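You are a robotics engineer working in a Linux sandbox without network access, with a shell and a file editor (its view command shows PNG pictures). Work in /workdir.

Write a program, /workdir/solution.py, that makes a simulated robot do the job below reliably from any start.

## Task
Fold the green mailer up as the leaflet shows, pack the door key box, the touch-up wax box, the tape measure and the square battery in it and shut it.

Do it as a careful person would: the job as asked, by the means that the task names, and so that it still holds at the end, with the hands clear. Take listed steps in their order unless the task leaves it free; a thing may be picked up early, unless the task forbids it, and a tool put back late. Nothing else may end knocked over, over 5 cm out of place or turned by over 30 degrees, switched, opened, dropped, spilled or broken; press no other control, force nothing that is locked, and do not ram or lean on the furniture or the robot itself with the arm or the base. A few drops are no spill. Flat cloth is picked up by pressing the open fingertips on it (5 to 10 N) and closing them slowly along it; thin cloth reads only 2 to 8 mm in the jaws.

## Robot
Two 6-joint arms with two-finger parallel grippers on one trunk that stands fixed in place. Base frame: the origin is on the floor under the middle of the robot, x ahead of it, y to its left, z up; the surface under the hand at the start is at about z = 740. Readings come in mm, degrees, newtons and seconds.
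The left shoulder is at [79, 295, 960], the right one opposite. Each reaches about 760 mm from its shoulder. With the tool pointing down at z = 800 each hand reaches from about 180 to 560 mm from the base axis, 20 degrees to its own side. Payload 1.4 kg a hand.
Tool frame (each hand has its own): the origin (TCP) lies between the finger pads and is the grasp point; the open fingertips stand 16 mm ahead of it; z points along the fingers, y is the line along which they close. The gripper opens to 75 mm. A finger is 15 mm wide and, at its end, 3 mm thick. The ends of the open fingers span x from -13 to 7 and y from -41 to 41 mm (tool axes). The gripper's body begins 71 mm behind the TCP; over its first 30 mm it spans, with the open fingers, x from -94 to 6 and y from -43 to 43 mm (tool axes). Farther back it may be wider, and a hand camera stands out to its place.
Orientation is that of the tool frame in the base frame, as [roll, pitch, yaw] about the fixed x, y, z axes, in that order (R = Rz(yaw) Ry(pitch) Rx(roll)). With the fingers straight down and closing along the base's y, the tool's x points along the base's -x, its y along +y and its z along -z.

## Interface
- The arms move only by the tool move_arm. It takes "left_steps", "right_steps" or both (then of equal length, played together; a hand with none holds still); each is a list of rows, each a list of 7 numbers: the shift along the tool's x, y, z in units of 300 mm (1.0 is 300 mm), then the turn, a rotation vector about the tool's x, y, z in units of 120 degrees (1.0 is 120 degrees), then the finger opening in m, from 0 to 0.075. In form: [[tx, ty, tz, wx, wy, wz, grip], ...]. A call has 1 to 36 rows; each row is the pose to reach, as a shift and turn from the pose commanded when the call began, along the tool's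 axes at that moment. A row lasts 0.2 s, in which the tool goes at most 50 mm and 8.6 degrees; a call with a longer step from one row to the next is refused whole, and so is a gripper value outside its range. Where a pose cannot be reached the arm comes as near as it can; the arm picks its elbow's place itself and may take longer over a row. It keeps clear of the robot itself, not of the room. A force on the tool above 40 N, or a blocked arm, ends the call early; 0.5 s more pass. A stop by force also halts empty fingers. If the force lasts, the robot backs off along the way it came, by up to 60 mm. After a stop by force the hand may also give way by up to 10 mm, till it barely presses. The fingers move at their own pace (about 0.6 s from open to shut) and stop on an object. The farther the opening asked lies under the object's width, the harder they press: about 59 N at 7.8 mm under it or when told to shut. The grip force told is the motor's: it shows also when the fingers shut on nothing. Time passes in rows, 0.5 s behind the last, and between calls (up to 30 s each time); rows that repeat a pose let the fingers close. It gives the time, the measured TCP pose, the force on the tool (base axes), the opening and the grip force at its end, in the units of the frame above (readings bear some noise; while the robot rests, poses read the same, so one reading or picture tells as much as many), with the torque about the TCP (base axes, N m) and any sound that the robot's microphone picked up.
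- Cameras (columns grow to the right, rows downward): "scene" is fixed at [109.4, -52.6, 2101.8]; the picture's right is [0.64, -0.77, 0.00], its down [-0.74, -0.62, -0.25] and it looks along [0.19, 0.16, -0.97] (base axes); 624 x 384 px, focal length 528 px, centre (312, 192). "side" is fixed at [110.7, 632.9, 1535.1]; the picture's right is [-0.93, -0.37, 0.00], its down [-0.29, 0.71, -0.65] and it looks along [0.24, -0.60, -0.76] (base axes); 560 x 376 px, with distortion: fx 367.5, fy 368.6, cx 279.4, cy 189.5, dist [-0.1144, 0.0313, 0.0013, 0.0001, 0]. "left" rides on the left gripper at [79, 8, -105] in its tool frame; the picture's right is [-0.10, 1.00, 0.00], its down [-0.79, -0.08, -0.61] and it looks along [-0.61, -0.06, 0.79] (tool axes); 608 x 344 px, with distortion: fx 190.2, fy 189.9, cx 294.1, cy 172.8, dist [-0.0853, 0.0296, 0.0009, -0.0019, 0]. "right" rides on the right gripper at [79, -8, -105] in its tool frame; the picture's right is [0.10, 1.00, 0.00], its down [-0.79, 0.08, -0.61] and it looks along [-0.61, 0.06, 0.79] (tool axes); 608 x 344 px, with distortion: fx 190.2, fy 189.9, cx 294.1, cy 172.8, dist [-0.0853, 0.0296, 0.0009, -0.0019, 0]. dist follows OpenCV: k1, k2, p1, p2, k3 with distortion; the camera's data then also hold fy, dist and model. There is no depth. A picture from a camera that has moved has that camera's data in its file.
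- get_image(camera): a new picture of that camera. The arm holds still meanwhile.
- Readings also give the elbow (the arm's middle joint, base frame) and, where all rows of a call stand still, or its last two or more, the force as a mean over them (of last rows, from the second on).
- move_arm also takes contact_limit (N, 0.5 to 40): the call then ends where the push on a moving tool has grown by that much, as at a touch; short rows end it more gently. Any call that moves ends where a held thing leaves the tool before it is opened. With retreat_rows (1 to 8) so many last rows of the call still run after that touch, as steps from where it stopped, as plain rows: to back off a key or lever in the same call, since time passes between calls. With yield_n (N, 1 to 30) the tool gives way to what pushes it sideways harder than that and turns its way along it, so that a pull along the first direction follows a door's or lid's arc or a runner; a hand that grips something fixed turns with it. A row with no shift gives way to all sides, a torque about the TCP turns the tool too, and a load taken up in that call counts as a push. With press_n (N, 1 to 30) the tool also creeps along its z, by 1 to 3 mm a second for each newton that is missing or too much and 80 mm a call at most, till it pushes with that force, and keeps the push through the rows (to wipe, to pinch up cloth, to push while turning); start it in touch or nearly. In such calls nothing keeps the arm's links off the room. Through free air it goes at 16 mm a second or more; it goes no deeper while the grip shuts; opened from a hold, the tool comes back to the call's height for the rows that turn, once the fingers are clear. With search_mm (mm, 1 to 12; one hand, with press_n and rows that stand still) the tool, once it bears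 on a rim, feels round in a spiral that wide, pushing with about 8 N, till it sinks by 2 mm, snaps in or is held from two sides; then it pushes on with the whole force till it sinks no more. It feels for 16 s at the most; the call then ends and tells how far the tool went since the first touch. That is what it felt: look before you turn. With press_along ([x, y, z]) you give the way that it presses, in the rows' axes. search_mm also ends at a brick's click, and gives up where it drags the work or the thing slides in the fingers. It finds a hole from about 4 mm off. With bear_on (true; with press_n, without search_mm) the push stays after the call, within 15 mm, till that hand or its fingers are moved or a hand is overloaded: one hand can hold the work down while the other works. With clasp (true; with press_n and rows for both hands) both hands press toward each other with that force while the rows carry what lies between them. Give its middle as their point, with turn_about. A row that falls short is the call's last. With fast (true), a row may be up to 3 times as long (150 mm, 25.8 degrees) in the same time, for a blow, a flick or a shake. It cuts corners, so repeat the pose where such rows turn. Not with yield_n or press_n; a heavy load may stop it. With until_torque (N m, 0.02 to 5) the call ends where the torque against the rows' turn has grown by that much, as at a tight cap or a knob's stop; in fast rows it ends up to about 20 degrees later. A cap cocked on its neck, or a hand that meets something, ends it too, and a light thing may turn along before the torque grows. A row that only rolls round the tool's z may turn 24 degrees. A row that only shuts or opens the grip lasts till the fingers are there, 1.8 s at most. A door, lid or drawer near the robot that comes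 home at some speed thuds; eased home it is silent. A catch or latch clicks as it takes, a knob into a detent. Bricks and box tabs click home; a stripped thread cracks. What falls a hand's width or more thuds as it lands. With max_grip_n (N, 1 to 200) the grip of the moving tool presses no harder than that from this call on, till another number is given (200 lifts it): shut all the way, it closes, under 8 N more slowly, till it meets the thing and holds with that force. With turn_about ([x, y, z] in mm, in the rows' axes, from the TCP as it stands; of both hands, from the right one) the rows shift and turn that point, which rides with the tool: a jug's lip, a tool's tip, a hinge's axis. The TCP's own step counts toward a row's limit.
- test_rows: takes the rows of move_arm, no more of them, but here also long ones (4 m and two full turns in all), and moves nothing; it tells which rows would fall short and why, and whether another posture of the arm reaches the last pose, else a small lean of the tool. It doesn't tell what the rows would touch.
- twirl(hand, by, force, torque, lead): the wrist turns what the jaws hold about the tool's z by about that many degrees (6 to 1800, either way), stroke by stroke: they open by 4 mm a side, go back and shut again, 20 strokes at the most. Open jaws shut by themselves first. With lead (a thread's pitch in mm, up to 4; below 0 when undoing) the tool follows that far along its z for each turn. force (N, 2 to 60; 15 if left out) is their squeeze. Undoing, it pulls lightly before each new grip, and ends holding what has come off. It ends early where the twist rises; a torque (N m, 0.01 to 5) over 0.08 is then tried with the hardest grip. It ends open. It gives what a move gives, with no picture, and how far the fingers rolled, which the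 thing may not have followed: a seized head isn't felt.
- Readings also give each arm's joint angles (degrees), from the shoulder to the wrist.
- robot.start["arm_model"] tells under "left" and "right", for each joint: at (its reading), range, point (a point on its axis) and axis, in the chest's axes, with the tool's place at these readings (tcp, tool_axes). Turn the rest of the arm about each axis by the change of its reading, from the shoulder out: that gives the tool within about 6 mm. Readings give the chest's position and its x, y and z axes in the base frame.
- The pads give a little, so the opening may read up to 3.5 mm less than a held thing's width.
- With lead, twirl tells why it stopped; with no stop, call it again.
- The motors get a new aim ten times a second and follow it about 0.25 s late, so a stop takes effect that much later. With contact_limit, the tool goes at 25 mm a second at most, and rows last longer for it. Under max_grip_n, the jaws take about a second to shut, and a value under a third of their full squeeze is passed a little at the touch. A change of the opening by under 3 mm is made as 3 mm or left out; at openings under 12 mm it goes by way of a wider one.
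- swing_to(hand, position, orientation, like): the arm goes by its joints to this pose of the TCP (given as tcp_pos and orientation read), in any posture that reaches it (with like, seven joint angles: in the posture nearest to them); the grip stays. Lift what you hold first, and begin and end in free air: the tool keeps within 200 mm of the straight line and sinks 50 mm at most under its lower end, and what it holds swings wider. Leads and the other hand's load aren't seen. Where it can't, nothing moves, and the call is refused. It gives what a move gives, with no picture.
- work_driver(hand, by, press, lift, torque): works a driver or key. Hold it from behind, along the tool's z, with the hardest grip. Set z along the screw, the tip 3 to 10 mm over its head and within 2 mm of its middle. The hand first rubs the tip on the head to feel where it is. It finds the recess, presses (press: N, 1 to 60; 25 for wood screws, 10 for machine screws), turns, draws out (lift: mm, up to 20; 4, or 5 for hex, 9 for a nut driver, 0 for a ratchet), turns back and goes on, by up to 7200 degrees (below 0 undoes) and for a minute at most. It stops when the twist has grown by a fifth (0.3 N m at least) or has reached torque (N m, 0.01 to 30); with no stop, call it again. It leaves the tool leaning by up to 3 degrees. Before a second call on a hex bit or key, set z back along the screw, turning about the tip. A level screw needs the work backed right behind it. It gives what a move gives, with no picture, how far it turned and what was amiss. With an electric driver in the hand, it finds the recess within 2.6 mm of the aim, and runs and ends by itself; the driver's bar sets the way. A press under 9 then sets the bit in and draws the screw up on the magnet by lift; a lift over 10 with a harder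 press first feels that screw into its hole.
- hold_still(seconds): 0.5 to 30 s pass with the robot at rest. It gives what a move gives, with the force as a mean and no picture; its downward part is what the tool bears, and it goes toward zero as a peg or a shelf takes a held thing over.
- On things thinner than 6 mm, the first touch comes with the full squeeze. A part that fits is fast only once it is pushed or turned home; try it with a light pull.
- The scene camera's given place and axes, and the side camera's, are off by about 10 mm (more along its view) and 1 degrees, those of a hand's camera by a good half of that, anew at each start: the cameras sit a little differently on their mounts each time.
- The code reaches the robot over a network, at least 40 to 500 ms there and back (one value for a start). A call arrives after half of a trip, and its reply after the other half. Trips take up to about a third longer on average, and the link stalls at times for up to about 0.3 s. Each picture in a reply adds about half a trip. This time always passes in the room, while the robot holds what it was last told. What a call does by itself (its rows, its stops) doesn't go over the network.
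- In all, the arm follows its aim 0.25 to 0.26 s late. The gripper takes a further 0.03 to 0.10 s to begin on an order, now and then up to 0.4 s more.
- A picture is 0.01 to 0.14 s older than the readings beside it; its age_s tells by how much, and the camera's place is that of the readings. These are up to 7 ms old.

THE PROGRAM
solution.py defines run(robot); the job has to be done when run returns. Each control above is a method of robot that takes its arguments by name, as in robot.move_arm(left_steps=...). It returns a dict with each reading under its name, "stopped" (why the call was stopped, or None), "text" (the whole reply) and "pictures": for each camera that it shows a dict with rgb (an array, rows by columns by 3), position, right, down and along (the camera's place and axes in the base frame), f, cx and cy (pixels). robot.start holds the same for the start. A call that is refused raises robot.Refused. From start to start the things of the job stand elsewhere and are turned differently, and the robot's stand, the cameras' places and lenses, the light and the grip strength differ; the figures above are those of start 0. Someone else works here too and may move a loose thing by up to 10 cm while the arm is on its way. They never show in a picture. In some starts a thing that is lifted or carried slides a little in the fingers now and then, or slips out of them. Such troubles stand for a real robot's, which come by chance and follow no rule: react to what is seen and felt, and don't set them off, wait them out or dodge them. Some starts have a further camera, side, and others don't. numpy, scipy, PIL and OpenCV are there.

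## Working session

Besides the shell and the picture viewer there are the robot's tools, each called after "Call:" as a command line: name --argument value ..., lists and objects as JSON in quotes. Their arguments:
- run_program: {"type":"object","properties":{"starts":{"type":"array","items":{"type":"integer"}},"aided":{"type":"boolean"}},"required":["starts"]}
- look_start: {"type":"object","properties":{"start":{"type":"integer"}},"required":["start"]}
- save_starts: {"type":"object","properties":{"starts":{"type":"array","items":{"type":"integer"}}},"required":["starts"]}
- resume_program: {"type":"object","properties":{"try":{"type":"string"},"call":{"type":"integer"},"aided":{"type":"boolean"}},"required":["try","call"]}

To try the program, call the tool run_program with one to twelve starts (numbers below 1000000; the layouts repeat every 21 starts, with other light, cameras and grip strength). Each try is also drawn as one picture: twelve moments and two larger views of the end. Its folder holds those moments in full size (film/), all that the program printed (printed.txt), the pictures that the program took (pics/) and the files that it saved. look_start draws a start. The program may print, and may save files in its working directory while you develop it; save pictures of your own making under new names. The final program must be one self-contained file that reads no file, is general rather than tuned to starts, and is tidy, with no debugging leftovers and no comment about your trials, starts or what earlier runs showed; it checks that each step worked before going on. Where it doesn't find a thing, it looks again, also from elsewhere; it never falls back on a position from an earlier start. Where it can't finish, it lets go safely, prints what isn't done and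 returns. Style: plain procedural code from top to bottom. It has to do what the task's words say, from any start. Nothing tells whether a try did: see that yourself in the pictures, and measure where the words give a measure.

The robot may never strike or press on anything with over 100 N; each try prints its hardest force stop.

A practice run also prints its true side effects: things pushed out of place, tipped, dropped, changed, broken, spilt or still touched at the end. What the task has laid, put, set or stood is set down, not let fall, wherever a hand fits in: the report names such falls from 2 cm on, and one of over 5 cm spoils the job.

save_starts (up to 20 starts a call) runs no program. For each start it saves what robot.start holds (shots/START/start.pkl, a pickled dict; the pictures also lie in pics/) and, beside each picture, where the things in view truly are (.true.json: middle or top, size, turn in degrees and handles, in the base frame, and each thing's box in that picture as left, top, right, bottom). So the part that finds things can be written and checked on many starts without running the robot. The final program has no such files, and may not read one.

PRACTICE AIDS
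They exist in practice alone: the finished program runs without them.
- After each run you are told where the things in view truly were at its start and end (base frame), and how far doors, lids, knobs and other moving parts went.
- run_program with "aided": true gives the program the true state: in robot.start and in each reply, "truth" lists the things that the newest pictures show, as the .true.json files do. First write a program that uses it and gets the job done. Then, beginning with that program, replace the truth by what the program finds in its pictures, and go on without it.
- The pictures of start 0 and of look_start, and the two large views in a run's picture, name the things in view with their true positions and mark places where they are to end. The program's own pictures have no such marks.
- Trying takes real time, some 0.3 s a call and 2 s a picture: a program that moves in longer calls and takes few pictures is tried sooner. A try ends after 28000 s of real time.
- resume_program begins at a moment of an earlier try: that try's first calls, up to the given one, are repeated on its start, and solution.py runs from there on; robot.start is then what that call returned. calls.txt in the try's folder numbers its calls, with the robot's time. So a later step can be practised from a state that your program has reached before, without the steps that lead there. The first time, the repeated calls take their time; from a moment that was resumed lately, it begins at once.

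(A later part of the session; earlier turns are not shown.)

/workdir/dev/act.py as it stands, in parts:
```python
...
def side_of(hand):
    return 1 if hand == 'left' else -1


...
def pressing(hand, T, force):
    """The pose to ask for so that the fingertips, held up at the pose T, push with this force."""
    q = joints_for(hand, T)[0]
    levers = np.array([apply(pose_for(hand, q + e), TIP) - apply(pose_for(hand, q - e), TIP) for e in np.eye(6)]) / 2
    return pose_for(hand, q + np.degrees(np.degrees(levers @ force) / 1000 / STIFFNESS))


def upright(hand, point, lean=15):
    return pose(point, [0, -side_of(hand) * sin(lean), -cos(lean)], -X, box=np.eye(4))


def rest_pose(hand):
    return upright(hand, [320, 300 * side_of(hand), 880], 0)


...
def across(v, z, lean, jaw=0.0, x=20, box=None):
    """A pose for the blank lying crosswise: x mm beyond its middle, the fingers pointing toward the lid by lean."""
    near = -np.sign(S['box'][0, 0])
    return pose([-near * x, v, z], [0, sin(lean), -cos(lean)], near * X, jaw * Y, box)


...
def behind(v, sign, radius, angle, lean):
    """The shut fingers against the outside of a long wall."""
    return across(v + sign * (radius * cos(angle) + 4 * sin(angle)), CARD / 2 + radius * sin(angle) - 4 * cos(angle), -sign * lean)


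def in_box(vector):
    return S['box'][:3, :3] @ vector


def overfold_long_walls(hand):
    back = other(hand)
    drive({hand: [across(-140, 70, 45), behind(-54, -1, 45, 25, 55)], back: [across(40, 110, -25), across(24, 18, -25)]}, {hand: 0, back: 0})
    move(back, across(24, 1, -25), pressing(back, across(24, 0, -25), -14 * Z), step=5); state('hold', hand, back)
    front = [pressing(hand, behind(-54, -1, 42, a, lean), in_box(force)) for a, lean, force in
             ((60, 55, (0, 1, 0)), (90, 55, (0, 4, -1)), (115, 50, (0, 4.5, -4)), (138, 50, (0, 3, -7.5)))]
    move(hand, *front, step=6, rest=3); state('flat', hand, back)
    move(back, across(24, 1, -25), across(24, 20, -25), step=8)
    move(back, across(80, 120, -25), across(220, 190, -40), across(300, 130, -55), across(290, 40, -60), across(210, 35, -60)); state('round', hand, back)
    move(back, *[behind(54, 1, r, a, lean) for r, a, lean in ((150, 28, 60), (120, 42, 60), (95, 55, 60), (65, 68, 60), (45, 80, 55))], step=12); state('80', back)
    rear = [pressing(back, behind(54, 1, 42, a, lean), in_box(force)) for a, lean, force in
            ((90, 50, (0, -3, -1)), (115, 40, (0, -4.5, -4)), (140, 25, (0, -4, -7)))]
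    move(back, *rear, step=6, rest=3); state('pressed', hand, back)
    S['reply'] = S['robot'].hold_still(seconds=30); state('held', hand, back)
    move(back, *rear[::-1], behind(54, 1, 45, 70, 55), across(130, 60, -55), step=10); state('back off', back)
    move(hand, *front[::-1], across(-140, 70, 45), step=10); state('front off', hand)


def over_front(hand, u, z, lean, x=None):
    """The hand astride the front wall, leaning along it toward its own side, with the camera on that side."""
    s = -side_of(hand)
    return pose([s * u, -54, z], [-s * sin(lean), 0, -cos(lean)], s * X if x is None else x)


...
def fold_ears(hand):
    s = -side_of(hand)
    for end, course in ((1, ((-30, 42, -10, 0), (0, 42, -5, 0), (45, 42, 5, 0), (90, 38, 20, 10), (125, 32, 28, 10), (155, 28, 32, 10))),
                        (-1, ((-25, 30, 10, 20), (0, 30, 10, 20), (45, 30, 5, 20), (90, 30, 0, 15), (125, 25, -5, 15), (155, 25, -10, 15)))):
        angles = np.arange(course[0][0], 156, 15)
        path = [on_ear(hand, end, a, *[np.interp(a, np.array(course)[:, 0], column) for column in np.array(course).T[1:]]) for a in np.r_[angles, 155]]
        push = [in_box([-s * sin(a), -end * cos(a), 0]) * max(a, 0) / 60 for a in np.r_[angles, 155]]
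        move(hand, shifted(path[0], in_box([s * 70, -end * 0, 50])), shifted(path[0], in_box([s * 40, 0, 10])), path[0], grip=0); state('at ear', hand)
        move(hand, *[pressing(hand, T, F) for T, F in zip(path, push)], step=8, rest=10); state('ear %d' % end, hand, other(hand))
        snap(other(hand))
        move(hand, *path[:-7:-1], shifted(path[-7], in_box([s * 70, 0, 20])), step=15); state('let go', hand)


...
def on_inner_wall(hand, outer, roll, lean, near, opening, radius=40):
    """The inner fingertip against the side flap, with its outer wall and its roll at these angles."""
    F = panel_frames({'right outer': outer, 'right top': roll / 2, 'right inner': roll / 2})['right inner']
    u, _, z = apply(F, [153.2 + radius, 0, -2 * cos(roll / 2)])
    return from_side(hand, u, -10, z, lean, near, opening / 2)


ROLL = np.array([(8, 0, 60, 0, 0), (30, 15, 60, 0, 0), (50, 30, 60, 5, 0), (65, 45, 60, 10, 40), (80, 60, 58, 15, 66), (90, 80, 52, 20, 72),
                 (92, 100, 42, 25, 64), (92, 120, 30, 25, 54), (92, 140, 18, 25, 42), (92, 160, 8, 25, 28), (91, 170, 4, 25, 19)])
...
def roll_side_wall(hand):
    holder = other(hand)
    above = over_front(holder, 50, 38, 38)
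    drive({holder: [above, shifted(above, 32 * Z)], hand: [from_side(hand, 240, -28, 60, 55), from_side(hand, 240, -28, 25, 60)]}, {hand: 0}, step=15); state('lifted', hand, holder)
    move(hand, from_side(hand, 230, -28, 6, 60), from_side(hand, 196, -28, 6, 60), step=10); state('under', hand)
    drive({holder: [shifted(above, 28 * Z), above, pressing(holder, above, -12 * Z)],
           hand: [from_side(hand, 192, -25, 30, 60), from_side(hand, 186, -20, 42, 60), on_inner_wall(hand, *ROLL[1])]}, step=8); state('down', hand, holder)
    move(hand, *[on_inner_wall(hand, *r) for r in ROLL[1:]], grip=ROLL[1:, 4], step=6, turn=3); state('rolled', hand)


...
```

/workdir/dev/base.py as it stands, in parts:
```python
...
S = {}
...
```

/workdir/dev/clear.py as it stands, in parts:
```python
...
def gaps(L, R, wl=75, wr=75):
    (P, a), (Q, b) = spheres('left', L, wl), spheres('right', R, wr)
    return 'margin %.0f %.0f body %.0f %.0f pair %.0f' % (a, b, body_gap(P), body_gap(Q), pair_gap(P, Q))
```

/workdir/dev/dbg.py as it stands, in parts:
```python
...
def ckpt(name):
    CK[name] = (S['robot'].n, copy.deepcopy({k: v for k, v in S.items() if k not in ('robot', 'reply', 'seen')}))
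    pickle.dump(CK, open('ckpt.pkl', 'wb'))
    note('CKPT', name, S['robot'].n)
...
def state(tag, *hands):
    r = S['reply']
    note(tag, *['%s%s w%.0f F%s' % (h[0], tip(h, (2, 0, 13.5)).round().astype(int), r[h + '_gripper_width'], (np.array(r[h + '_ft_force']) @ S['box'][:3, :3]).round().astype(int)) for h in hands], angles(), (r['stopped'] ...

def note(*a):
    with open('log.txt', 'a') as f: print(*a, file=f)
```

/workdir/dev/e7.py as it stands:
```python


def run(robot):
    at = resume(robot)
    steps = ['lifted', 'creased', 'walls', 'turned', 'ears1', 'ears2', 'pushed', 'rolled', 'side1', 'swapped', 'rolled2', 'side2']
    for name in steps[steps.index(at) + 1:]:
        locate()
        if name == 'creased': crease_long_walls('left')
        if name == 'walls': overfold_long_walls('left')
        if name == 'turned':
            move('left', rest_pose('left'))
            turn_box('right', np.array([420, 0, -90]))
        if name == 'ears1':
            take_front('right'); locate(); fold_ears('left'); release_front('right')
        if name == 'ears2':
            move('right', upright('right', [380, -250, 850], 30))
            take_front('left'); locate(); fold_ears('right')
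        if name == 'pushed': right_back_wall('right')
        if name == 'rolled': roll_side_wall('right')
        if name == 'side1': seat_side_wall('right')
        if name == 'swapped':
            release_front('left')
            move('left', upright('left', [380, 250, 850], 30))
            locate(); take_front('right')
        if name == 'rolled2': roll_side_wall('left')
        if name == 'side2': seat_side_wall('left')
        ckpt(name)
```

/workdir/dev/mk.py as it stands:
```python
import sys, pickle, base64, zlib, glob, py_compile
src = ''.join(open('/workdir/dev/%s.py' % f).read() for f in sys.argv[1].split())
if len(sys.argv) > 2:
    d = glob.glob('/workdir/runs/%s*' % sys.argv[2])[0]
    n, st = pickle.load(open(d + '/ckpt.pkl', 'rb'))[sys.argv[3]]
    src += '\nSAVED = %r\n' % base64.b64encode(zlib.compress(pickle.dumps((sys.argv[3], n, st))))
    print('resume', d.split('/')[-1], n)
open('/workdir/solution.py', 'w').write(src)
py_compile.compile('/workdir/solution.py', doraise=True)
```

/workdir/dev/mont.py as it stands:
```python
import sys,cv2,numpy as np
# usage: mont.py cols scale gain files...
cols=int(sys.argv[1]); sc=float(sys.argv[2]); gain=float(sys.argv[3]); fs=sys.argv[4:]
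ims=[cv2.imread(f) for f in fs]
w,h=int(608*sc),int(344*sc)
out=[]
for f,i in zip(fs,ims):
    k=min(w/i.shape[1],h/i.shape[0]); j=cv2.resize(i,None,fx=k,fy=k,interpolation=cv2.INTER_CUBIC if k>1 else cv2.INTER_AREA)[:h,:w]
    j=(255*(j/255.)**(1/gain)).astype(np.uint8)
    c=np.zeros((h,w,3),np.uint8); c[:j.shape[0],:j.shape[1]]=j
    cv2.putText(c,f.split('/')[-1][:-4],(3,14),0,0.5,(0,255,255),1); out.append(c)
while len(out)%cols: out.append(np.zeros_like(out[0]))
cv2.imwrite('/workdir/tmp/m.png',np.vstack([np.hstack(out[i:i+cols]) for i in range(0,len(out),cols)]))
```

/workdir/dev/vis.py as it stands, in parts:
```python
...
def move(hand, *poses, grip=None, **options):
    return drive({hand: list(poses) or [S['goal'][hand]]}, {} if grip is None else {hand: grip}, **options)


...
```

```bash
cd /workdir; cat runs/030*/log.txt | cut -c1-200
```

```text
135 44 60 r[136 -16  42] w0 F[ 6  5 -2] box(427,-1,0;-90,0) FW=90 LBE=85 LFE=94 RBE=89 RFE=89 RIW=1 ROW=45 RWT=2 
125 46 60 r[114 -12  59] w36 F[ 2  5 -4] box(427,-1,1;-90,0) FW=90 LBE=85 LFE=94 RBE=89 RFE=89 RIW=1 ROW=80 RWT=2 
105 50 58 r[ 90 -13  70] w39 F[ 2  6 -2] box(427,-1,1;-90,0) FW=90 LBE=85 LFE=94 RBE=90 RFE=90 RIW=9 ROW=90 RWT=12 
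90 50 55 r[ 79 -13  67] w39 F[ 8  4 -2] box(427,-1,0;-90,0) FW=90 LBE=85 LFE=94 RBE=92 RFE=100 RIW=12 ROW=91 RWT=32 
89 50 45 r[ 77 -12  63] w36 F[ 7 -1  1] box(427,-1,0;-90,0) FW=90 LBE=85 LFE=94 RBE=94 RFE=111 RIW=12 ROW=91 RWT=46 
89 51 32 r[ 76 -12  57] w31 F[4 4 3] box(427,-1,0;-90,0) FW=90 LBE=85 LFE=94 RBE=98 RFE=111 RIW=20 ROW=91 RWT=66 
89 50 25 r[ 76 -12  52] w28 F[ 6 -2  8] box(427,-1,0;-90,0) FW=90 LBE=85 LFE=94 RBE=100 RFE=110 RIW=32 ROW=91 RWT=71 
89 44 22 r[ 77 -12  49] w26 F[ 5 -4 10] box(427,-1,0;-90,0) FW=90 LBE=85 LFE=94 RBE=98 RFE=108 RIW=54 ROW=91 RWT=68 
89 38 20 r[ 78 -11  44] w23 F[ 2 -1  2] box(427,-1,0;-90,0) FW=90 LBE=85 LFE=94 RBE=95 RFE=99 RIW=77 ROW=91 RWT=64 stopped in row 1 (right hand): the held thing left the tool;
89 30 12 r[ 80 -10  39] w18 F[1 1 2] box(427,-1,0;-90,0) FW=90 LBE=85 LFE=94 RBE=93 RFE=90 RIW=99 ROW=90 RWT=59 stopped in row 5 (right hand): the held thing left the tool;
89 22 4 r[81 -9 34] w15 F[1 0 0] box(427,-1,1;-90,0) FW=90 LBE=85 LFE=94 RBE=89 RFE=90 RIW=108 ROW=89 RWT=59 stopped in row 5 (right hand): the held thing left the tool;
89 16 0 r[81 -9 19] w12 F[ 5 -2  8] box(428,-1,1;-90,0) BW=80 FW=90 LBE=85 LFE=94 RBE=90 RFE=90 RIW=118 ROW=90 RWT=58 
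89 14 -3 r[ 83 -10  11] w10 F[1 1 1] box(427,0,0;-90,0) BW=80 FW=90 LBE=85 LFE=94 RBE=90 RFE=90 RIW=121 ROW=90 RWT=58 stopped in row 1 (right hand): the held thing left the tool;
open r[82 -9 11] w30 F[-1 -1  2] box(427,0,0;-90,0) BW=80 FW=90 LBE=85 LFE=94 RBE=89 RFE=90 RIW=113 ROW=90 RWT=54 
off r[193 -17 128] w30 F[-1 -6  0] box(428,-4,3;-90,1) BW=80 FW=90 LBE=85 LFE=94 LOW=1 RIW=68 RWT=36 
```

```bash
cd /workdir
python3 - <<'EOF'
s=open('dev/act.py').read()
old=s[s.index("    move(back, *rear[::-1], behind(54, 1, 45, 70, 55)"):s.index("def over_front")]
new='''    move(hand, *front[::-1], across(-140, 70, 45), across(-200, 90, 45), step=10); state('front off', hand)
    rear += [pressing(back, behind(54, 1, 42, a, lean), in_box(force)) for a, lean, force in ((150, 18, (0, -3, -10)), (162, 10, (0, -2, -13)))]
    move(back, *rear[-2:], step=4, rest=3); state('further', back)
    S['reply'] = S['robot'].hold_still(seconds=20); state('held', back)
    move(back, *rear[::-1], behind(54, 1, 45, 70, 55), across(130, 60, -55), step=10); state('back off', back)


'''
s=s.replace(old,new)
s=s.replace("""    move(hand, *[on_inner_wall(hand, *r) for r in ROLL[1:]], grip=ROLL[1:, 4], step=6, turn=3); state('rolled', hand)
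""","""    for r in ROLL[1:]:
        move(hand, on_inner_wall(hand, *r), grip=r[4], step=6, turn=3); state('roll %d' % r[1], hand)
""")
open('dev/act.py','w').write(s)
s=open('dev/e7.py').read()
s=s.replace("        ckpt(name)","        ckpt(name)\n        if name == 'side1': break")
open('dev/e7.py','w').write(s)
EOF
python3 dev/mk.py "base cam model vis dbg act e7" 023 creased
```

```text
resume 023_start11 47
```

Call:
resume_program --try "023_start11" --call 47 --aided true

```text
start 11: the program ran to its end; ended at 406 s after 89 calls; force stops 0; side effects: none; picture: runs/031_start11/film.png
truly, at the start (base frame, mm): green mailer middle [469.0, 137.0, 741.0], turned 179.0 degrees; door key box middle [395.0, 387.0, 748.0], turned 0.0 degrees; green mailer inside top [469.0, 133.0, 743.0], turned 179.0 degrees; touch-up wax box middle [521.0, 399.0, 748.0], turned 165.0 degrees; tape measure middle [532.0, -152.0, 748.0], turned 99.0 degrees; square battery middle [340.0, -327.0, 748.0], turned -6.0 degrees; green mailer right front ear middle [362.0, 221.0, 741.0], turned to -0.0 degrees (shut 90.0, open 0.0); green mailer right inner wall middle [287.0, 140.0, 741.0], turned to 0.0 degrees (shut 90.0, open 0.0); green mailer right wall top middle [319.0, 140.0, 741.0], turned to 0.0 degrees (shut 90.0, open 0.0); green mailer right outer wall middle [351.0, 139.0, 741.0], turned to 0.0 degrees (shut 90.0, open 0.0); green mailer front wall middle [471.0, 219.0, 741.0], turned to -0.0 degrees (shut 90.0, open 0.0); green mailer right back ear middle [358.0, 57.0, 741.0], turned to 0.0 degrees (shut 90.0, open 0.0); green mailer back wall middle [467.0, 53.0, 741.0], turned to 0.0 degrees (shut 90.0, open 0.0); green mailer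 left front ear middle [579.0, 216.0, 741.0], turned to -0.0 degrees (shut 90.0, open 0.0); green mailer right lid wing middle [367.0, -26.0, 742.0], turned to -0.0 degrees (shut 90.0, open 0.0); green mailer left outer wall middle [586.0, 134.0, 741.0], turned to -0.0 degrees (shut 90.0, open 0.0)
truly, at the end (base frame, mm): green mailer middle [388.0, -54.0, 742.0], turned -129.0 degrees; door key box middle [395.0, 387.0, 748.0], turned 0.0 degrees; green mailer inside top [391.0, -57.0, 743.0], turned -129.0 degrees; touch-up wax box middle [521.0, 399.0, 748.0], turned 165.0 degrees; square battery middle [340.0, -327.0, 748.0], turned -6.0 degrees; green mailer left front ear middle [407.0, 69.0, 768.0], turned to 0.5 degrees (shut 90.0, open 0.0); green mailer left wall top middle [481.0, 63.0, 742.0], turned to -0.3 degrees (shut 90.0, open 0.0); green mailer left outer wall middle [461.0, 37.0, 742.0], turned to 0.0 degrees (shut 90.0, open 0.0); green mailer left inner wall middle [501.0, 87.0, 742.0], turned to -0.1 degrees (shut 90.0, open 0.0); green mailer front wall middle [339.0, -15.0, 769.0], turned to 71.5 degrees (shut 90.0, open 0.0); green mailer left back ear middle [510.0, -14.0, 766.0], turned to -19.2 degrees (shut 90.0, open 0.0); green mailer right lid wing middle [397.0, -188.0, 846.0], turned to -1.5 degrees (shut 90.0, open 0.0); green mailer left lid wing middle [519.0, -34.0, 847.0], turned to 0.3 degrees (shut 90.0, open 0.0); green mailer back wall middle [437.0, -94.0, 769.0], turned to 72.0 degrees (shut 90.0, open 0.0); green mailer lid middle [458.0, -110.0, 846.0], turned to -1.5 degrees (shut 90.0, open 0.0); green mailer right front ear middle [271.0, -100.0, 768.0], turned to -1.0 degrees (shut 90.0, open 0.0)
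truly, parts that move: green mailer right front ear turns from 90 (shut) to 0 (open) degrees: -0 at the start, -4.1 to 0.1 on the way, -1 at the end; green mailer right inner wall turns from 90 (shut) to 0 (open) degrees: 0 at the start, 0 to 0 on the way, -0 at the end; green mailer right wall top turns from 90 (shut) to 0 (open) degrees: 0 at the start, 0 to 0 on the way, 0 at the end; green mailer right outer wall turns from 90 (shut) to 0 (open) degrees: 0 at the start, 0 to 0.2 on the way, 0.2 at the end; green mailer front wall turns from 90 (shut) to 0 (open) degrees: -0 at the start, -0 to 137.7 on the way, 71.5 at the end; green mailer right back ear turns from 90 (shut) to 0 (open) degrees: 0 at the start, -53.1 to 0.1 on the way, -17.9 at the end; green mailer back wall turns from 90 (shut) to 0 (open) degrees: 0 at the start, 0 to 154.7 on the way, 72 at the end; green mailer left front ear turns from 90 (shut) to 0 (open) degrees: -0 at the start, -4.1 to 2.2 on the way, 0.5 at the end
```

```bash
cd /workdir; cat runs/031*/log.txt | cut -c1-200 | head -60
```

```text
hold l[-18 -98  15] w0 F[ 1 -1  2] r[-18  27  -1] w0 F[-1  0 17] box(375,72,0;176,0) BW=29 FW=53 
flat l[-15 -34  24] w0 F[ 0 -6  8] r[-18  27  -1] w0 F[ 0  1 18] box(375,72,0;176,0) BW=29 FW=136 LFE=-3 RFE=-3 
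round l[-15 -27  23] w0 F[-1 -2  7] r[-14 211  31] w0 F[-5  2 -4] box(374,61,0;174,0) BW=29 FW=135 LFE=-1 RFE=-1 
80 r[-27  69  55] w0 F[4 6 5] box(374,63,0;176,0) BW=87 FW=137 LFE=-3 RFE=-3 TF=-125 lid=-1 
pressed l[-15 -28  22] w0 F[ 1 -3  7] r[-22  28  30] w0 F[ 4 10  8] box(374,63,0;176,0) BW=139 FW=137 LBE=-6 LFE=-4 RFE=-4 TF=-63 
held l[-15 -28  22] w0 F[ 1 -4  8] r[-22  27  29] w0 F[2 7 7] box(374,63,0;176,0) BW=142 FW=138 LBE=-12 LFE=-4 RFE=-4 TF=-63 lid=-2 
front off l[ -20 -200   91] w0 F[7 5 2] box(374,70,0;177,0) BW=141 FW=82 LBE=-11 LFE=-1 RBE=-11 TF=-62 
further r[-22  11  24] w0 F[ 3  7 15] box(375,79,0;179,0) BW=146 FW=82 LBE=-19 LFE=-1 RBE=-19 TF=-62 
held r[-22   7  18] w0 F[ 1  4 13] box(375,79,0;179,0) BW=155 FW=77 LBE=-53 LFE=-1 RBE=-53 TF=-62 lid=-2 
back off r[-20 130  55] w0 F[-4 -2 -3] box(373,81,0;179,0) BW=92 FW=76 LBE=-28 LFE=-1 RBE=-28 TF=-62 
CKPT walls 59
taken r[ 38 -45  34] w0 F[1 2 2] box(372,83,0;178,0) BW=90 FW=67 LFE=-1 RBE=-28 RFE=-1 
turned r[ 29 -57  33] w0 F[-6  4 -1] box(381,45,0;-152,0) BW=78 FW=67 RBE=-28 RFE=-1 TF=-63 
CKPT turned 66
front held r[ 88 -43   8] w0 F[2 2 3] box(389,38,0;-147,0) BW=78 FW=66 LFE=-1 RBE=-28 RFE=-1  SHORT the arm would meet the robot's body; short by 8.0 mm and 1.0 degrees
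at ear l[-94  31   6] w0 F[-4  0  5] box(388,37,0;-147,0) FW=66 LBE=-28 LFE=-1 RFE=-1 
ear 1 l[-47  37  26] w0 F[-1 -1 -2] r[ 90 -41   8] w0 F[2 1 4] box(388,38,0;-147,0) BW=78 FW=66 LBE=-28 RFE=-1 
let go l[-137   -6   26] w0 F[ 1  0 -2] box(388,38,0;-147,0) FW=66 LBE=-28 LFE=-1 RFE=-1 
at ear l[-119  -70   23] w0 F[-4  2 -3] box(388,38,1;-147,0) FW=68 LFE=2 LIW=1 RBE=-28 RFE=-1 
ear -1 l[-96  15   6] w0 F[ 2 -4  6] r[ 91 -41   7] w0 F[2 2 4] box(387,35,0;-149,0) FW=73 LBE=-28 RFE=-1 
let go l[-157  -30   14] w0 F[ 1  1 -2] box(387,35,1;-148,0) FW=73 RBE=-28 RFE=-1 
CKPT ears1 82
front held l[-56 -74  11] w0 F[0 0 3] box(388,-54,1;-129,0) FW=72 RBE=-18 RLW=-2 TF=-62 lid=-2 
at ear r[159  69  50] w0 F[3 0 3] box(388,-54,1;-129,0) RBE=-18 RFE=-1 RLW=-2  SHORT joint 6 at its end; short by 19.0 mm and 3.0 degrees
ear 1 r[168  32  49] w0 F[ 3  4 -4] l[-148 -114   11] w0 F[ 1 -1  2] box(388,-54,1;-129,0) RBE=-18 RFE=-1 RLW=-2  SHORT joint 6 at its end; short by 8.0 mm and 2.0 degrees
let go r[193   2  57] w0 F[-2 -1  5] box(388,-54,1;-129,0) RBE=-18 RFE=-1 RLW=-2  SHORT the arm would meet the robot's body; short by 6.0 mm and 3.0 degrees
at ear r[ 180 -101  147] w0 F[1 4 0] box(388,-54,1;-129,0) FW=72 LBE=-19 RFE=-1  SHORT the arm would meet the robot's body; short by 25.0 mm and 1.0 degrees
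ear -1 r[176 -95 148] w0 F[2 5 1] l[-148 -115   10] w0 F[ 1 -1  2] box(388,-54,1;-129,0) FW=72 LBE=-19 RFE=-1  SHORT the arm would meet the robot's body; short by 8.0 mm and 2.0 degrees
let go r[179 -71 144] w0 F[-3  3  0] box(388,-54,1;-129,0) FW=72 RFE=-1 RLW=-2  SHORT the arm would meet the robot's body; short by 5.0 mm and 1.0 degrees
CKPT ears2 95
righted r[206 -66 137] w0 F[-3 -3  1] box(388,-54,1;-129,0) FW=72 LBE=-19 RFE=-1  SHORT the arm would meet the robot's body; short by 16.0 mm and 1.0 degrees
CKPT pushed 98
lifted r[206 -67 137] w0 F[-2 -4  1] l[-137 -108   10] w0 F[-4  9 -4] box(388,-54,1;-129,0) FW=72 LBE=-19 RFE=-1  SHORT the arm would meet the robot's body; short by 6.0 mm and 2.0 degrees
under r[205 -67 135] w0 F[2 1 3] box(388,-54,1;-129,0) FW=72 LBE=-19 RFE=-1  SHORT joint 3 at its end; short by 14.0 mm and 3.0 degrees
down r[184 -23 174] w0 F[ 0 -1 -3] l[-140 -109    2] w0 F[ 0  8 24] box(388,-54,1;-129,0) FW=72 LBE=-19 RFE=-1 RLW=-2 
roll 15 r[185 -28 175] w0 F[ 0  1 -1] box(388,-54,1;-129,0) FW=72 LBE=-19 RFE=-1 RLW=-2 
roll 30 r[146  -3 201] w0 F[ 0  2 -3] box(388,-54,1;-129,0) FW=72 LBE=-19 RBE=-18 RFE=-1 RLW=-2 lid=-2 
roll 45 r[116  -5 197] w40 F[-1  5  0] box(388,-54,1;-129,0) FW=72 LBE=-19 RFE=-1 RLW=-2 TF=-62 lid=-2 
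roll 60 r[ 93 -15 182] w66 F[2 0 2] box(388,-54,1;-129,0) FW=72 LBE=-19 RFE=-1 RLW=-2 TF=-62 lid=-2 
roll 80 r[ 73 -20 167] w72 F[ 4 -1 -3] box(388,-54,1;-129,0) FW=72 LBE=-19 RFE=-1 RLW=-2 TF=-62 lid=-2 
roll 100 r[ 68 -22 161] w64 F[ 4  0 -2] box(388,-54,1;-129,0) FW=72 RBE=-18 RFE=-1 RLW=-2 TF=-62 lid=-2 
roll 120 r[ 72 -25 155] w54 F[ 6 -3 -2] box(388,-54,1;-129,0) FW=72 RBE=-18 RFE=-1 RLW=-2 lid=-2 
roll 140 r[ 82 -33 143] w42 F[ 5 -1  0] box(388,-54,1;-129,0) FW=72 RBE=-18 RFE=-1 RLW=-2 lid=-2 
roll 160 r[ 87 -35 140] w28 F[ 6 -1 -1] box(388,-54,1;-129,0) FW=72 RBE=-18 RFE=-1 RLW=-2 lid=-2 
roll 170 r[ 90 -37 140] w19 F[ 4  0 -1] box(388,-54,1;-129,0) FW=72 RBE=-18 RFE=-1 RLW=-2 lid=-2 
CKPT rolled 111
raised r[104 -22 160] w19 F[ 0 -1 -3] box(388,-54,1;-129,0) FW=72 LBE=-19 RBE=-18 RFE=-1 RLW=-2 lid=-2 
pinched r[102 -23 159] w0 F[ 1  1 -2] box(388,-54,1;-129,0) FW=72 LBE=-19 RBE=-18 RFE=-1 RLW=-2 lid=-2 
lean -10 r[ 99 -32 156] w0 F[ 6 -1 -2] box(388,-54,1;-129,0) FW=72 LBE=-19 RFE=-1 RLW=-2 lid=-2 
lean -18 r[ 92 -32 154] w0 F[ 8 -2 -1] box(388,-54,1;-129,0) FW=72 LBE=-19 RFE=-1 RLW=-2 lid=-2 
lean -25 r[ 85 -33 151] w0 F[ 7 -1 -1] box(388,-54,1;-129,0) FW=72 RBE=-18 RFE=-1 RLW=-2 lid=-2 
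open r[ 97 -19 167] w20 F[-5  1  1] box(388,-54,1;-129,0) FW=72 LBE=-19 RFE=-1 RLW=-2 TF=-62 lid=-2 
raised r[ 96 -21 163] w17 F[-6  2  0] box(388,-54,1;-129,0) FW=72 LBE=-19 RBE=-18 RFE=-1 RLW=-2 lid=-2 
pinched r[ 98 -23 158] w0 F[-3  2  1] box(388,-54,1;-129,0) FW=72 LBE=-19 RBE=-18 RFE=-1 RLW=-2 lid=-2 
lean -10 r[100 -34 154] w0 F[ 6 -2 -1] box(388,-54,1;-129,0) FW=72 RBE=-18 RFE=-1 RLW=-2 lid=-2 
lean -18 r[ 91 -33 151] w0 F[ 7 -2 -2] box(388,-54,1;-129,0) FW=72 RBE=-18 RFE=-1 RLW=-2 lid=-2 
lean -25 r[ 87 -34 147] w0 F[ 8 -1 -1] box(388,-54,1;-129,0) FW=72 RBE=-18 RFE=-1 RLW=-2 lid=-2 
open r[ 96 -21 164] w20 F[-6  1  1] box(388,-54,1;-129,0) FW=72 LBE=-19 RFE=-1 RLW=-2 TF=-62 lid=-2 
raised r[ 96 -18 172] w17 F[-5  1  1] box(388,-54,1;-129,0) FW=72 LBE=-19 RFE=-1 RLW=-2 TF=-62 lid=-2 
pinched r[ 98 -20 167] w0 F[-4  3  2] box(388,-54,1;-129,0) FW=72 LBE=-19 RFE=-1 RLW=-2 TF=-62 lid=-2 
```

```bash
cd /workdir; grep -n "TF\|round\|^80\|pressed\|held\|off" runs/023_start11/printed.txt | cut -c1-200 | head -24; grep -c TF runs/02[2-8]*/printed.txt; python3 dev/mont.py 4 0.5 0.6 runs/031_start11/film/0[0-3]*.png
```

```text
7:off l[-21 -98  78] w30 F[ 1  0 -2] box(375,72,1;176,0) BW=29 FW=53  
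11:round l[-16 -27  23] w0 F[ 1 -2  7] r[-14 210  32] w0 F[-5  2 -3] box(374,63,0;175,0) BW=29 FW=137 LFE=-3 RFE=-3  
12:80 r[-21  75  41] w0 F[5 7 3] box(375,65,0;177,0) BW=76 FW=138 LFE=-5 RFE=-5 TF=-2  
13:pressed l[-15 -29  22] w0 F[ 1 -4  7] r[-19  31  27] w0 F[ 5 10  8] box(375,65,0;177,0) BW=138 FW=138 LBE=-4 LFE=-5 RFE=-5 TF=-2  
14:held l[-15 -29  22] w0 F[ 1 -4  8] r[-19  31  26] w0 F[3 7 7] box(375,65,0;177,0) BW=140 FW=139 LBE=-8 LFE=-5 RFE=-5 TF=-2 lid=-2  
15:back off r[-20 131  56] w0 F[-4 -2 -4] box(375,64,0;177,0) BW=82 FW=138 LBE=-1 LFE=-5 RFE=-5 TF=-2  
16:front off l[ -18 -139   69] w0 F[ 1  0 -3] box(374,48,0;175,0) BW=80 FW=82 LBE=-1 LFE=-1 RBE=-1 TF=-2  
21:front held r[ 51 -55  36] w3 F[-1  1 12] box(423,-3,1;-90,0) BW=74 FW=92 LFE=-1 RBE=-1 RFE=-1  
29:front held l[-53 -51  38] w3 F[-1 -3 12] box(425,-7,1;-90,0) BW=69 FW=89 LBE=85 LFE=95 LWT=1  
runs/022_start11/printed.txt:6
runs/023_start11/printed.txt:5
runs/024_start11/printed.txt:0
runs/025_start11/printed.txt:0
runs/026_start11/printed.txt:0
runs/027_start11/printed.txt:0
runs/028_start11/printed.txt:0
```

View /workdir/tmp/m.png

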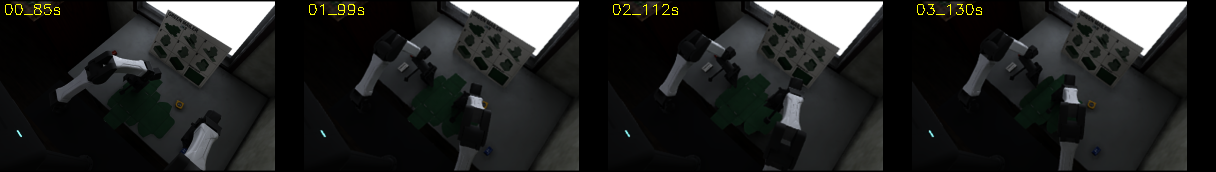

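```bash
cd /workdir; python3 - <<'EOF'
s=open('dev/act.py').read()
s=s.replace("((150, 28, 60), (120, 42, 60), (95, 55, 60), (65, 68, 60), (45, 80, 55))","((150, 28, 60), (150, 45, 60), (145, 62, 60), (100, 70, 60), (65, 75, 60), (45, 82, 55))")
a=s.index("    S['reply'] = S['robot'].hold_still(seconds=30); state('held', hand, back)")
b=s.index("def over_front")
s=s[:a]+'''    for n in (1, 3):
        for _ in range(n):
            S['reply'] = S['robot'].hold_still(seconds=30); state('held', hand, back)
        move(back, *rear[::-1], behind(54, 1, 45, 70, 55), step=10); state('back off', back)
        move(back, *rear, step=6, rest=3); state('pressed', hand, back)
    move(hand, *front[::-1], across(-140, 70, 45), across(-200, 90, 45), step=10); state('front off', hand)
    rear += [pressing(back, behind(54, 1, 42, a, lean), in_box(force)) for a, lean, force in ((152, 18, (0, -3, -10)),)]
    move(back, *rear[-1:], step=4, rest=3); state('further', back)
    for _ in range(2):
        S['reply'] = S['robot'].hold_still(seconds=30); state('held', back)
    move(back, *rear[::-1], behind(54, 1, 45, 70, 55), across(130, 60, -55), step=10); state('back off', back)
    S['reply'] = S['robot'].hold_still(seconds=30); state('rested', back)


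'''+s[b:]
open('dev/act.py','w').write(s)
s=open('dev/e7.py').read()
s=s.replace("if name == 'side1': break","if name == 'walls': break")
open('dev/e7.py','w').write(s)
EOF
python3 dev/mk.py "base cam model vis dbg act e7" 023 creased
```

```text
resume 023_start11 47
```

Call:
resume_program --try "023_start11" --call 47 --aided true

```text
start 11: the program ran to its end; ended at 398 s after 21 calls; force stops 0; side effects: none; picture: runs/032_start11/film.png
truly, at the start (base frame, mm): green mailer middle [469.0, 137.0, 741.0], turned 179.0 degrees; door key box middle [395.0, 387.0, 748.0], turned 0.0 degrees; green mailer inside top [469.0, 133.0, 743.0], turned 179.0 degrees; touch-up wax box middle [521.0, 399.0, 748.0], turned 165.0 degrees; tape measure middle [532.0, -152.0, 748.0], turned 99.0 degrees; square battery middle [340.0, -327.0, 748.0], turned -6.0 degrees; green mailer right front ear middle [362.0, 221.0, 741.0], turned to -0.0 degrees (shut 90.0, open 0.0); green mailer right inner wall middle [287.0, 140.0, 741.0], turned to 0.0 degrees (shut 90.0, open 0.0); green mailer right wall top middle [319.0, 140.0, 741.0], turned to 0.0 degrees (shut 90.0, open 0.0); green mailer right outer wall middle [351.0, 139.0, 741.0], turned to 0.0 degrees (shut 90.0, open 0.0); green mailer front wall middle [471.0, 219.0, 741.0], turned to -0.0 degrees (shut 90.0, open 0.0); green mailer right back ear middle [358.0, 57.0, 741.0], turned to 0.0 degrees (shut 90.0, open 0.0); green mailer back wall middle [467.0, 53.0, 741.0], turned to 0.0 degrees (shut 90.0, open 0.0); green mailer left front ear middle [579.0, 216.0, 741.0], turned to -0.0 degrees (shut 90.0, open 0.0); green mailer right lid wing middle [367.0, -26.0, 742.0],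 turned to -0.0 degrees (shut 90.0, open 0.0); green mailer left outer wall middle [586.0, 134.0, 741.0], turned to -0.0 degrees (shut 90.0, open 0.0)
truly, at the end (base frame, mm): green mailer middle [375.0, 90.0, 741.0], turned 176.0 degrees; door key box middle [395.0, 387.0, 748.0], turned 0.0 degrees; green mailer inside top [375.0, 86.0, 743.0], turned 176.0 degrees; touch-up wax box middle [521.0, 399.0, 748.0], turned 165.0 degrees; tape measure middle [533.0, -154.0, 748.0], turned 103.0 degrees; green mailer lid middle [371.0, 24.0, 851.0], turned to 0.1 degrees (shut 90.0, open 0.0); green mailer back wall middle [372.0, 33.0, 770.0], turned to 83.7 degrees (shut 90.0, open 0.0); green mailer left lid wing middle [469.0, 18.0, 852.0], turned to 0.6 degrees (shut 90.0, open 0.0); green mailer left back ear middle [480.0, 25.0, 769.0], turned to -1.2 degrees (shut 90.0, open 0.0); green mailer tuck flap middle [371.0, 16.0, 929.0], turned to 0.0 degrees (shut 90.0, open 0.0); green mailer front wall middle [379.0, 148.0, 770.0], turned to 81.9 degrees (shut 90.0, open 0.0); green mailer right lid wing middle [273.0, 30.0, 852.0], turned to 0.2 degrees (shut 90.0, open 0.0); green mailer right back ear middle [263.0, 40.0, 769.0], turned to -1.2 degrees (shut 90.0, open 0.0); green mailer left front ear middle [488.0, 141.0, 769.0], turned to -1.0 degrees (shut 90.0, open 0.0); green mailer left outer wall middle [493.0, 82.0, 742.0], turned to 0.1 degrees (shut 90.0, open 0.0); green mailer right front ear middle [271.0, 155.0, 769.0], turned to -1.0 degrees (shut 90.0, open 0.0)
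truly, parts that move: green mailer right front ear turns from 90 (shut) to 0 (open) degrees: -0 at the start, -5.2 to 0.1 on the way, -1 at the end; green mailer right inner wall turns from 90 (shut) to 0 (open) degrees: 0 at the start, 0 to 0 on the way, 0 at the end; green mailer right wall top turns from 90 (shut) to 0 (open) degrees: 0 at the start, 0 to 0 on the way, 0 at the end; green mailer right outer wall turns from 90 (shut) to 0 (open) degrees: 0 at the start, 0 to 0.4 on the way, 0.2 at the end; green mailer front wall turns from 90 (shut) to 0 (open) degrees: -0 at the start, -0 to 138.4 on the way, 81.9 at the end; green mailer right back ear turns from 90 (shut) to 0 (open) degrees: 0 at the start, -12.4 to 0.1 on the way, -1.2 at the end; green mailer back wall turns from 90 (shut) to 0 (open) degrees: 0 at the start, 0 to 142.4 on the way, 83.7 at the end; green mailer left front ear turns from 90 (shut) to 0 (open) degrees: -0 at the start, -5.2 to -0 on the way, -1 at the end
```

```bash
cd /workdir; cat runs/032*/log.txt | cut -c1-200 | head -60
```

```text
hold l[-18 -98  15] w0 F[ 1 -1  2] r[-18  27  -1] w0 F[-1  0 17] box(375,72,0;176,0) BW=29 FW=53 
flat l[-15 -34  24] w0 F[ 0 -6  8] r[-18  27  -1] w0 F[ 1  1 17] box(375,72,0;176,0) BW=29 FW=136 LFE=-3 RFE=-3 
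round l[-15 -28  23] w0 F[ 0 -2  8] r[-15 211  31] w0 F[-5  2 -4] box(374,64,0;174,0) BW=29 FW=137 LFE=-4 RFE=-4 
80 r[-20  66  55] w0 F[5 6 6] box(374,64,0;174,0) BW=90 FW=137 LFE=-4 RFE=-4 
pressed l[-15 -28  23] w0 F[ 1 -3  8] r[-22  20  37] w0 F[5 8 8] box(374,64,0;174,0) BW=140 FW=138 LBE=-7 LFE=-4 RFE=-4 lid=-2 
held l[-15 -28  22] w0 F[ 2 -3  8] r[-23  19  35] w0 F[3 6 9] box(374,64,0;174,0) BW=142 FW=138 LBE=-13 LFE=-4 RFE=-4 lid=-5 
back off r[-21  75  40] w0 F[-1  0  2] box(374,64,0;174,0) BW=84 FW=138 LBE=-1 LFE=-4 RBE=-1 RFE=-4 
pressed l[-15 -28  22] w0 F[ 0 -3  7] r[-19  29  30] w0 F[5 9 8] box(374,64,0;174,0) BW=140 FW=138 LBE=-6 LFE=-4 RFE=-4 
held l[-15 -28  22] w0 F[ 0 -4  7] r[-19  28  29] w0 F[2 8 8] box(374,64,0;174,0) BW=142 FW=138 LBE=-11 LFE=-5 RFE=-5 lid=-3 
held l[-15 -28  22] w0 F[ 0 -4  7] r[-19  27  29] w0 F[1 6 9] box(374,64,0;174,0) BW=142 FW=138 LBE=-12 LFE=-5 RFE=-5 lid=-4 
held l[-15 -28  22] w0 F[ 0 -4  8] r[-19  27  28] w0 F[1 7 9] box(374,64,0;174,0) BW=142 FW=138 LBE=-12 LFE=-5 RFE=-5 lid=-4 
back off r[-19  75  38] w0 F[-2  0  2] box(374,64,0;174,0) BW=84 FW=138 LBE=-1 LFE=-5 RBE=-1 RFE=-5 
pressed l[-15 -28  22] w0 F[ 0 -3  7] r[-18  30  29] w0 F[ 6 10  8] box(374,64,0;174,0) BW=140 FW=138 LBE=-6 LFE=-5 RFE=-5 
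front off l[ -19 -200   90] w0 F[7 5 2] box(374,71,0;176,0) BW=140 FW=82 LBE=-9 LFE=-1 RBE=-9 
further r[-20  16  23] w0 F[ 4  7 10] box(376,84,0;176,0) BW=140 FW=82 LBE=-7 LFE=-1 RBE=-7 
held r[-20  15  22] w0 F[ 3  6 10] box(376,84,0;176,0) BW=142 FW=82 LBE=-11 LFE=-1 RBE=-11 
held r[-20  15  22] w0 F[ 2  5 10] box(376,85,0;176,0) BW=142 FW=82 LBE=-12 LFE=-1 RBE=-12 
back off r[-20 131  56] w0 F[-5 -1 -4] box(375,90,0;176,0) BW=84 FW=82 LBE=-1 LFE=-1 RBE=-1 RFE=-1 
rested r[-16 132  56] w0 F[-3 -1 -4] box(375,90,0;176,0) BW=84 FW=82 LBE=-1 LFE=-1 RBE=-1 RFE=-1 
CKPT walls 68
```

```bash
cd /workdir; python3 - <<'EOF'
s=open('dev/act.py').read()
a=s.index("    rear = [pressing(back")
b=s.index("def over_front")
s=s[:a]+'''    rear = [pressing(back, behind(54, 1, 42, a, lean), in_box(force)) for a, lean, force in
            ((90, 50, (0, -3, -1)), (115, 40, (0, -4.5, -4)), (140, 25, (0, -3, -8)), (142, 18, (0, 0, -9)), (160, 10, (0, 0, -13)))]
    move(back, *rear[:3], step=6, rest=3); state('pressed', hand, back)
    S['reply'] = S['robot'].hold_still(seconds=20); state('held', hand, back)
    move(back, rear[3], step=4)
    move(hand, *front[::-1], across(-140, 70, 45), across(-200, 90, 45), step=10); state('front off', hand)
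    move(back, rear[4], step=4, rest=3); state('further', back)
    for _ in range(3):
        S['reply'] = S['robot'].hold_still(seconds=8); state('held', back)
    move(back, *rear[::-1], behind(54, 1, 45, 70, 55), across(130, 60, -55), step=10); state('back off', back)


'''+s[b:]
s=s.replace("return upright(hand, [320, 300 * side_of(hand), 880], 0)","return upright(hand, [320, 380 * side_of(hand), 880], 0)")
s=s.replace("((1, ((-30, 42, -10, 0), (0, 42, -5, 0)","((1, ((-60, 45, -15, 0), (0, 42, -5, 0)")
open('dev/act.py','w').write(s)
s=open('dev/e7.py').read()
s=s.replace("if name == 'walls': break","if name == 'side1': break")
open('dev/e7.py','w').write(s)
EOF
python3 dev/mk.py "base cam model vis dbg act e7" 023 creased
```

```text
resume 023_start11 47
```

Call:
resume_program --try "023_start11" --call 47 --aided true

```text
start 11: the program ran to its end; ended at 420 s after 99 calls; force stops 1, the hardest at 48 N; side effects: none; picture: runs/033_start11/film.png
truly, at the start (base frame, mm): green mailer middle [469.0, 137.0, 741.0], turned 179.0 degrees; door key box middle [395.0, 387.0, 748.0], turned 0.0 degrees; green mailer inside top [469.0, 133.0, 743.0], turned 179.0 degrees; touch-up wax box middle [521.0, 399.0, 748.0], turned 165.0 degrees; tape measure middle [532.0, -152.0, 748.0], turned 99.0 degrees; square battery middle [340.0, -327.0, 748.0], turned -6.0 degrees; green mailer right front ear middle [362.0, 221.0, 741.0], turned to -0.0 degrees (shut 90.0, open 0.0); green mailer right inner wall middle [287.0, 140.0, 741.0], turned to 0.0 degrees (shut 90.0, open 0.0); green mailer right wall top middle [319.0, 140.0, 741.0], turned to 0.0 degrees (shut 90.0, open 0.0); green mailer right outer wall middle [351.0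, 139.0, 741.0], turned to 0.0 degrees (shut 90.0, open 0.0); green mailer front wall middle [471.0, 219.0, 741.0], turned to -0.0 degrees (shut 90.0, open 0.0); green mailer right back ear middle [358.0, 57.0, 741.0], turned to 0.0 degrees (shut 90.0, open 0.0); green mailer back wall middle [467.0, 53.0, 741.0], turned to 0.0 degrees (shut 90.0, open 0.0); green mailer left front ear middle [579.0, 216.0, 741.0], turned to -0.0 degrees (shut 90.0, open 0.0); green mailer right lid wing middle [367.0, -26.0, 742.0], turned to -0.0 degrees (shut 90.0, open 0.0); green mailer left outer wall middle [586.0, 134.0, 741.0], turned to -0.0 degrees (shut 90.0, open 0.0)
truly, at the end (base frame, mm): green mailer middle [444.0, -12.0, 795.0], turned 141.0 degrees; door key box middle [395.0, 387.0, 748.0], turned 0.0 degrees; green mailer inside top [443.0, -14.0, 792.0], turned 141.0 degrees; touch-up wax box middle [521.0, 399.0, 748.0], turned 165.0 degrees; tape measure middle [537.0, -150.0, 748.0], turned 103.0 degrees; square battery middle [340.0, -327.0, 748.0], turned -6.0 degrees; green mailer right lid wing middle [291.0, -46.0, 743.0], turned to 1.3 degrees (shut 90.0, open 0.0); green mailer right front ear middle [351.0, 46.0, 857.0], turned to 1.4 degrees (shut 90.0, open 0.0); green mailer right back ear middle [336.0, 26.0, 742.0], turned to -0.4 degrees (shut 90.0, open 0.0); green mailer right outer wall middle [353.0, 62.0, 795.0], turned to -0.4 degrees (shut 90.0, open 0.0); green mailer lid middle [368.0, -107.0, 743.0], turned to -0.0 degrees (shut 90.0, open 0.0); green mailer right wall top middle [328.0, 83.0, 794.0], turned to -0.2 degrees (shut 90.0, open 0.0); green mailer front wall middle [435.0, -23.0, 859.0], turned to 80.6 degrees (shut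 90.0, open 0.0); green mailer left outer wall middle [536.0, -86.0, 796.0], turned to -0.1 degrees (shut 90.0, open 0.0); green mailer back wall middle [419.0, -44.0, 743.0], turned to 77.3 degrees (shut 90.0, open 0.0); green mailer right inner wall middle [304.0, 103.0, 794.0], turned to -0.1 degrees (shut 90.0, open 0.0)
truly, parts that move: green mailer right front ear turns from 90 (shut) to 0 (open) degrees: -0 at the start, -3.1 to 1.6 on the way, 1.4 at the end; green mailer right inner wall turns from 90 (shut) to 0 (open) degrees: 0 at the start, -0.1 to 0 on the way, -0.1 at the end; green mailer right wall top turns from 90 (shut) to 0 (open) degrees: 0 at the start, -0.2 to 0 on the way, -0.2 at the end; green mailer right outer wall turns from 90 (shut) to 0 (open) degrees: 0 at the start, -1.5 to 2.4 on the way, -0.4 at the end; green mailer front wall turns from 90 (shut) to 0 (open) degrees: -0 at the start, -0 to 136.9 on the way, 80.6 at the end; green mailer right back ear turns from 90 (shut) to 0 (open) degrees: 0 at the start, -64.8 to 3.1 on the way, -0.4 at the end; green mailer back wall turns from 90 (shut) to 0 (open) degrees: 0 at the start, 0 to 158.2 on the way, 77.3 at the end; green mailer left front ear turns from 90 (shut) to 0 (open) degrees: -0 at the start, -3.1 to 1.4 on the way, 1.4 at the end
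```

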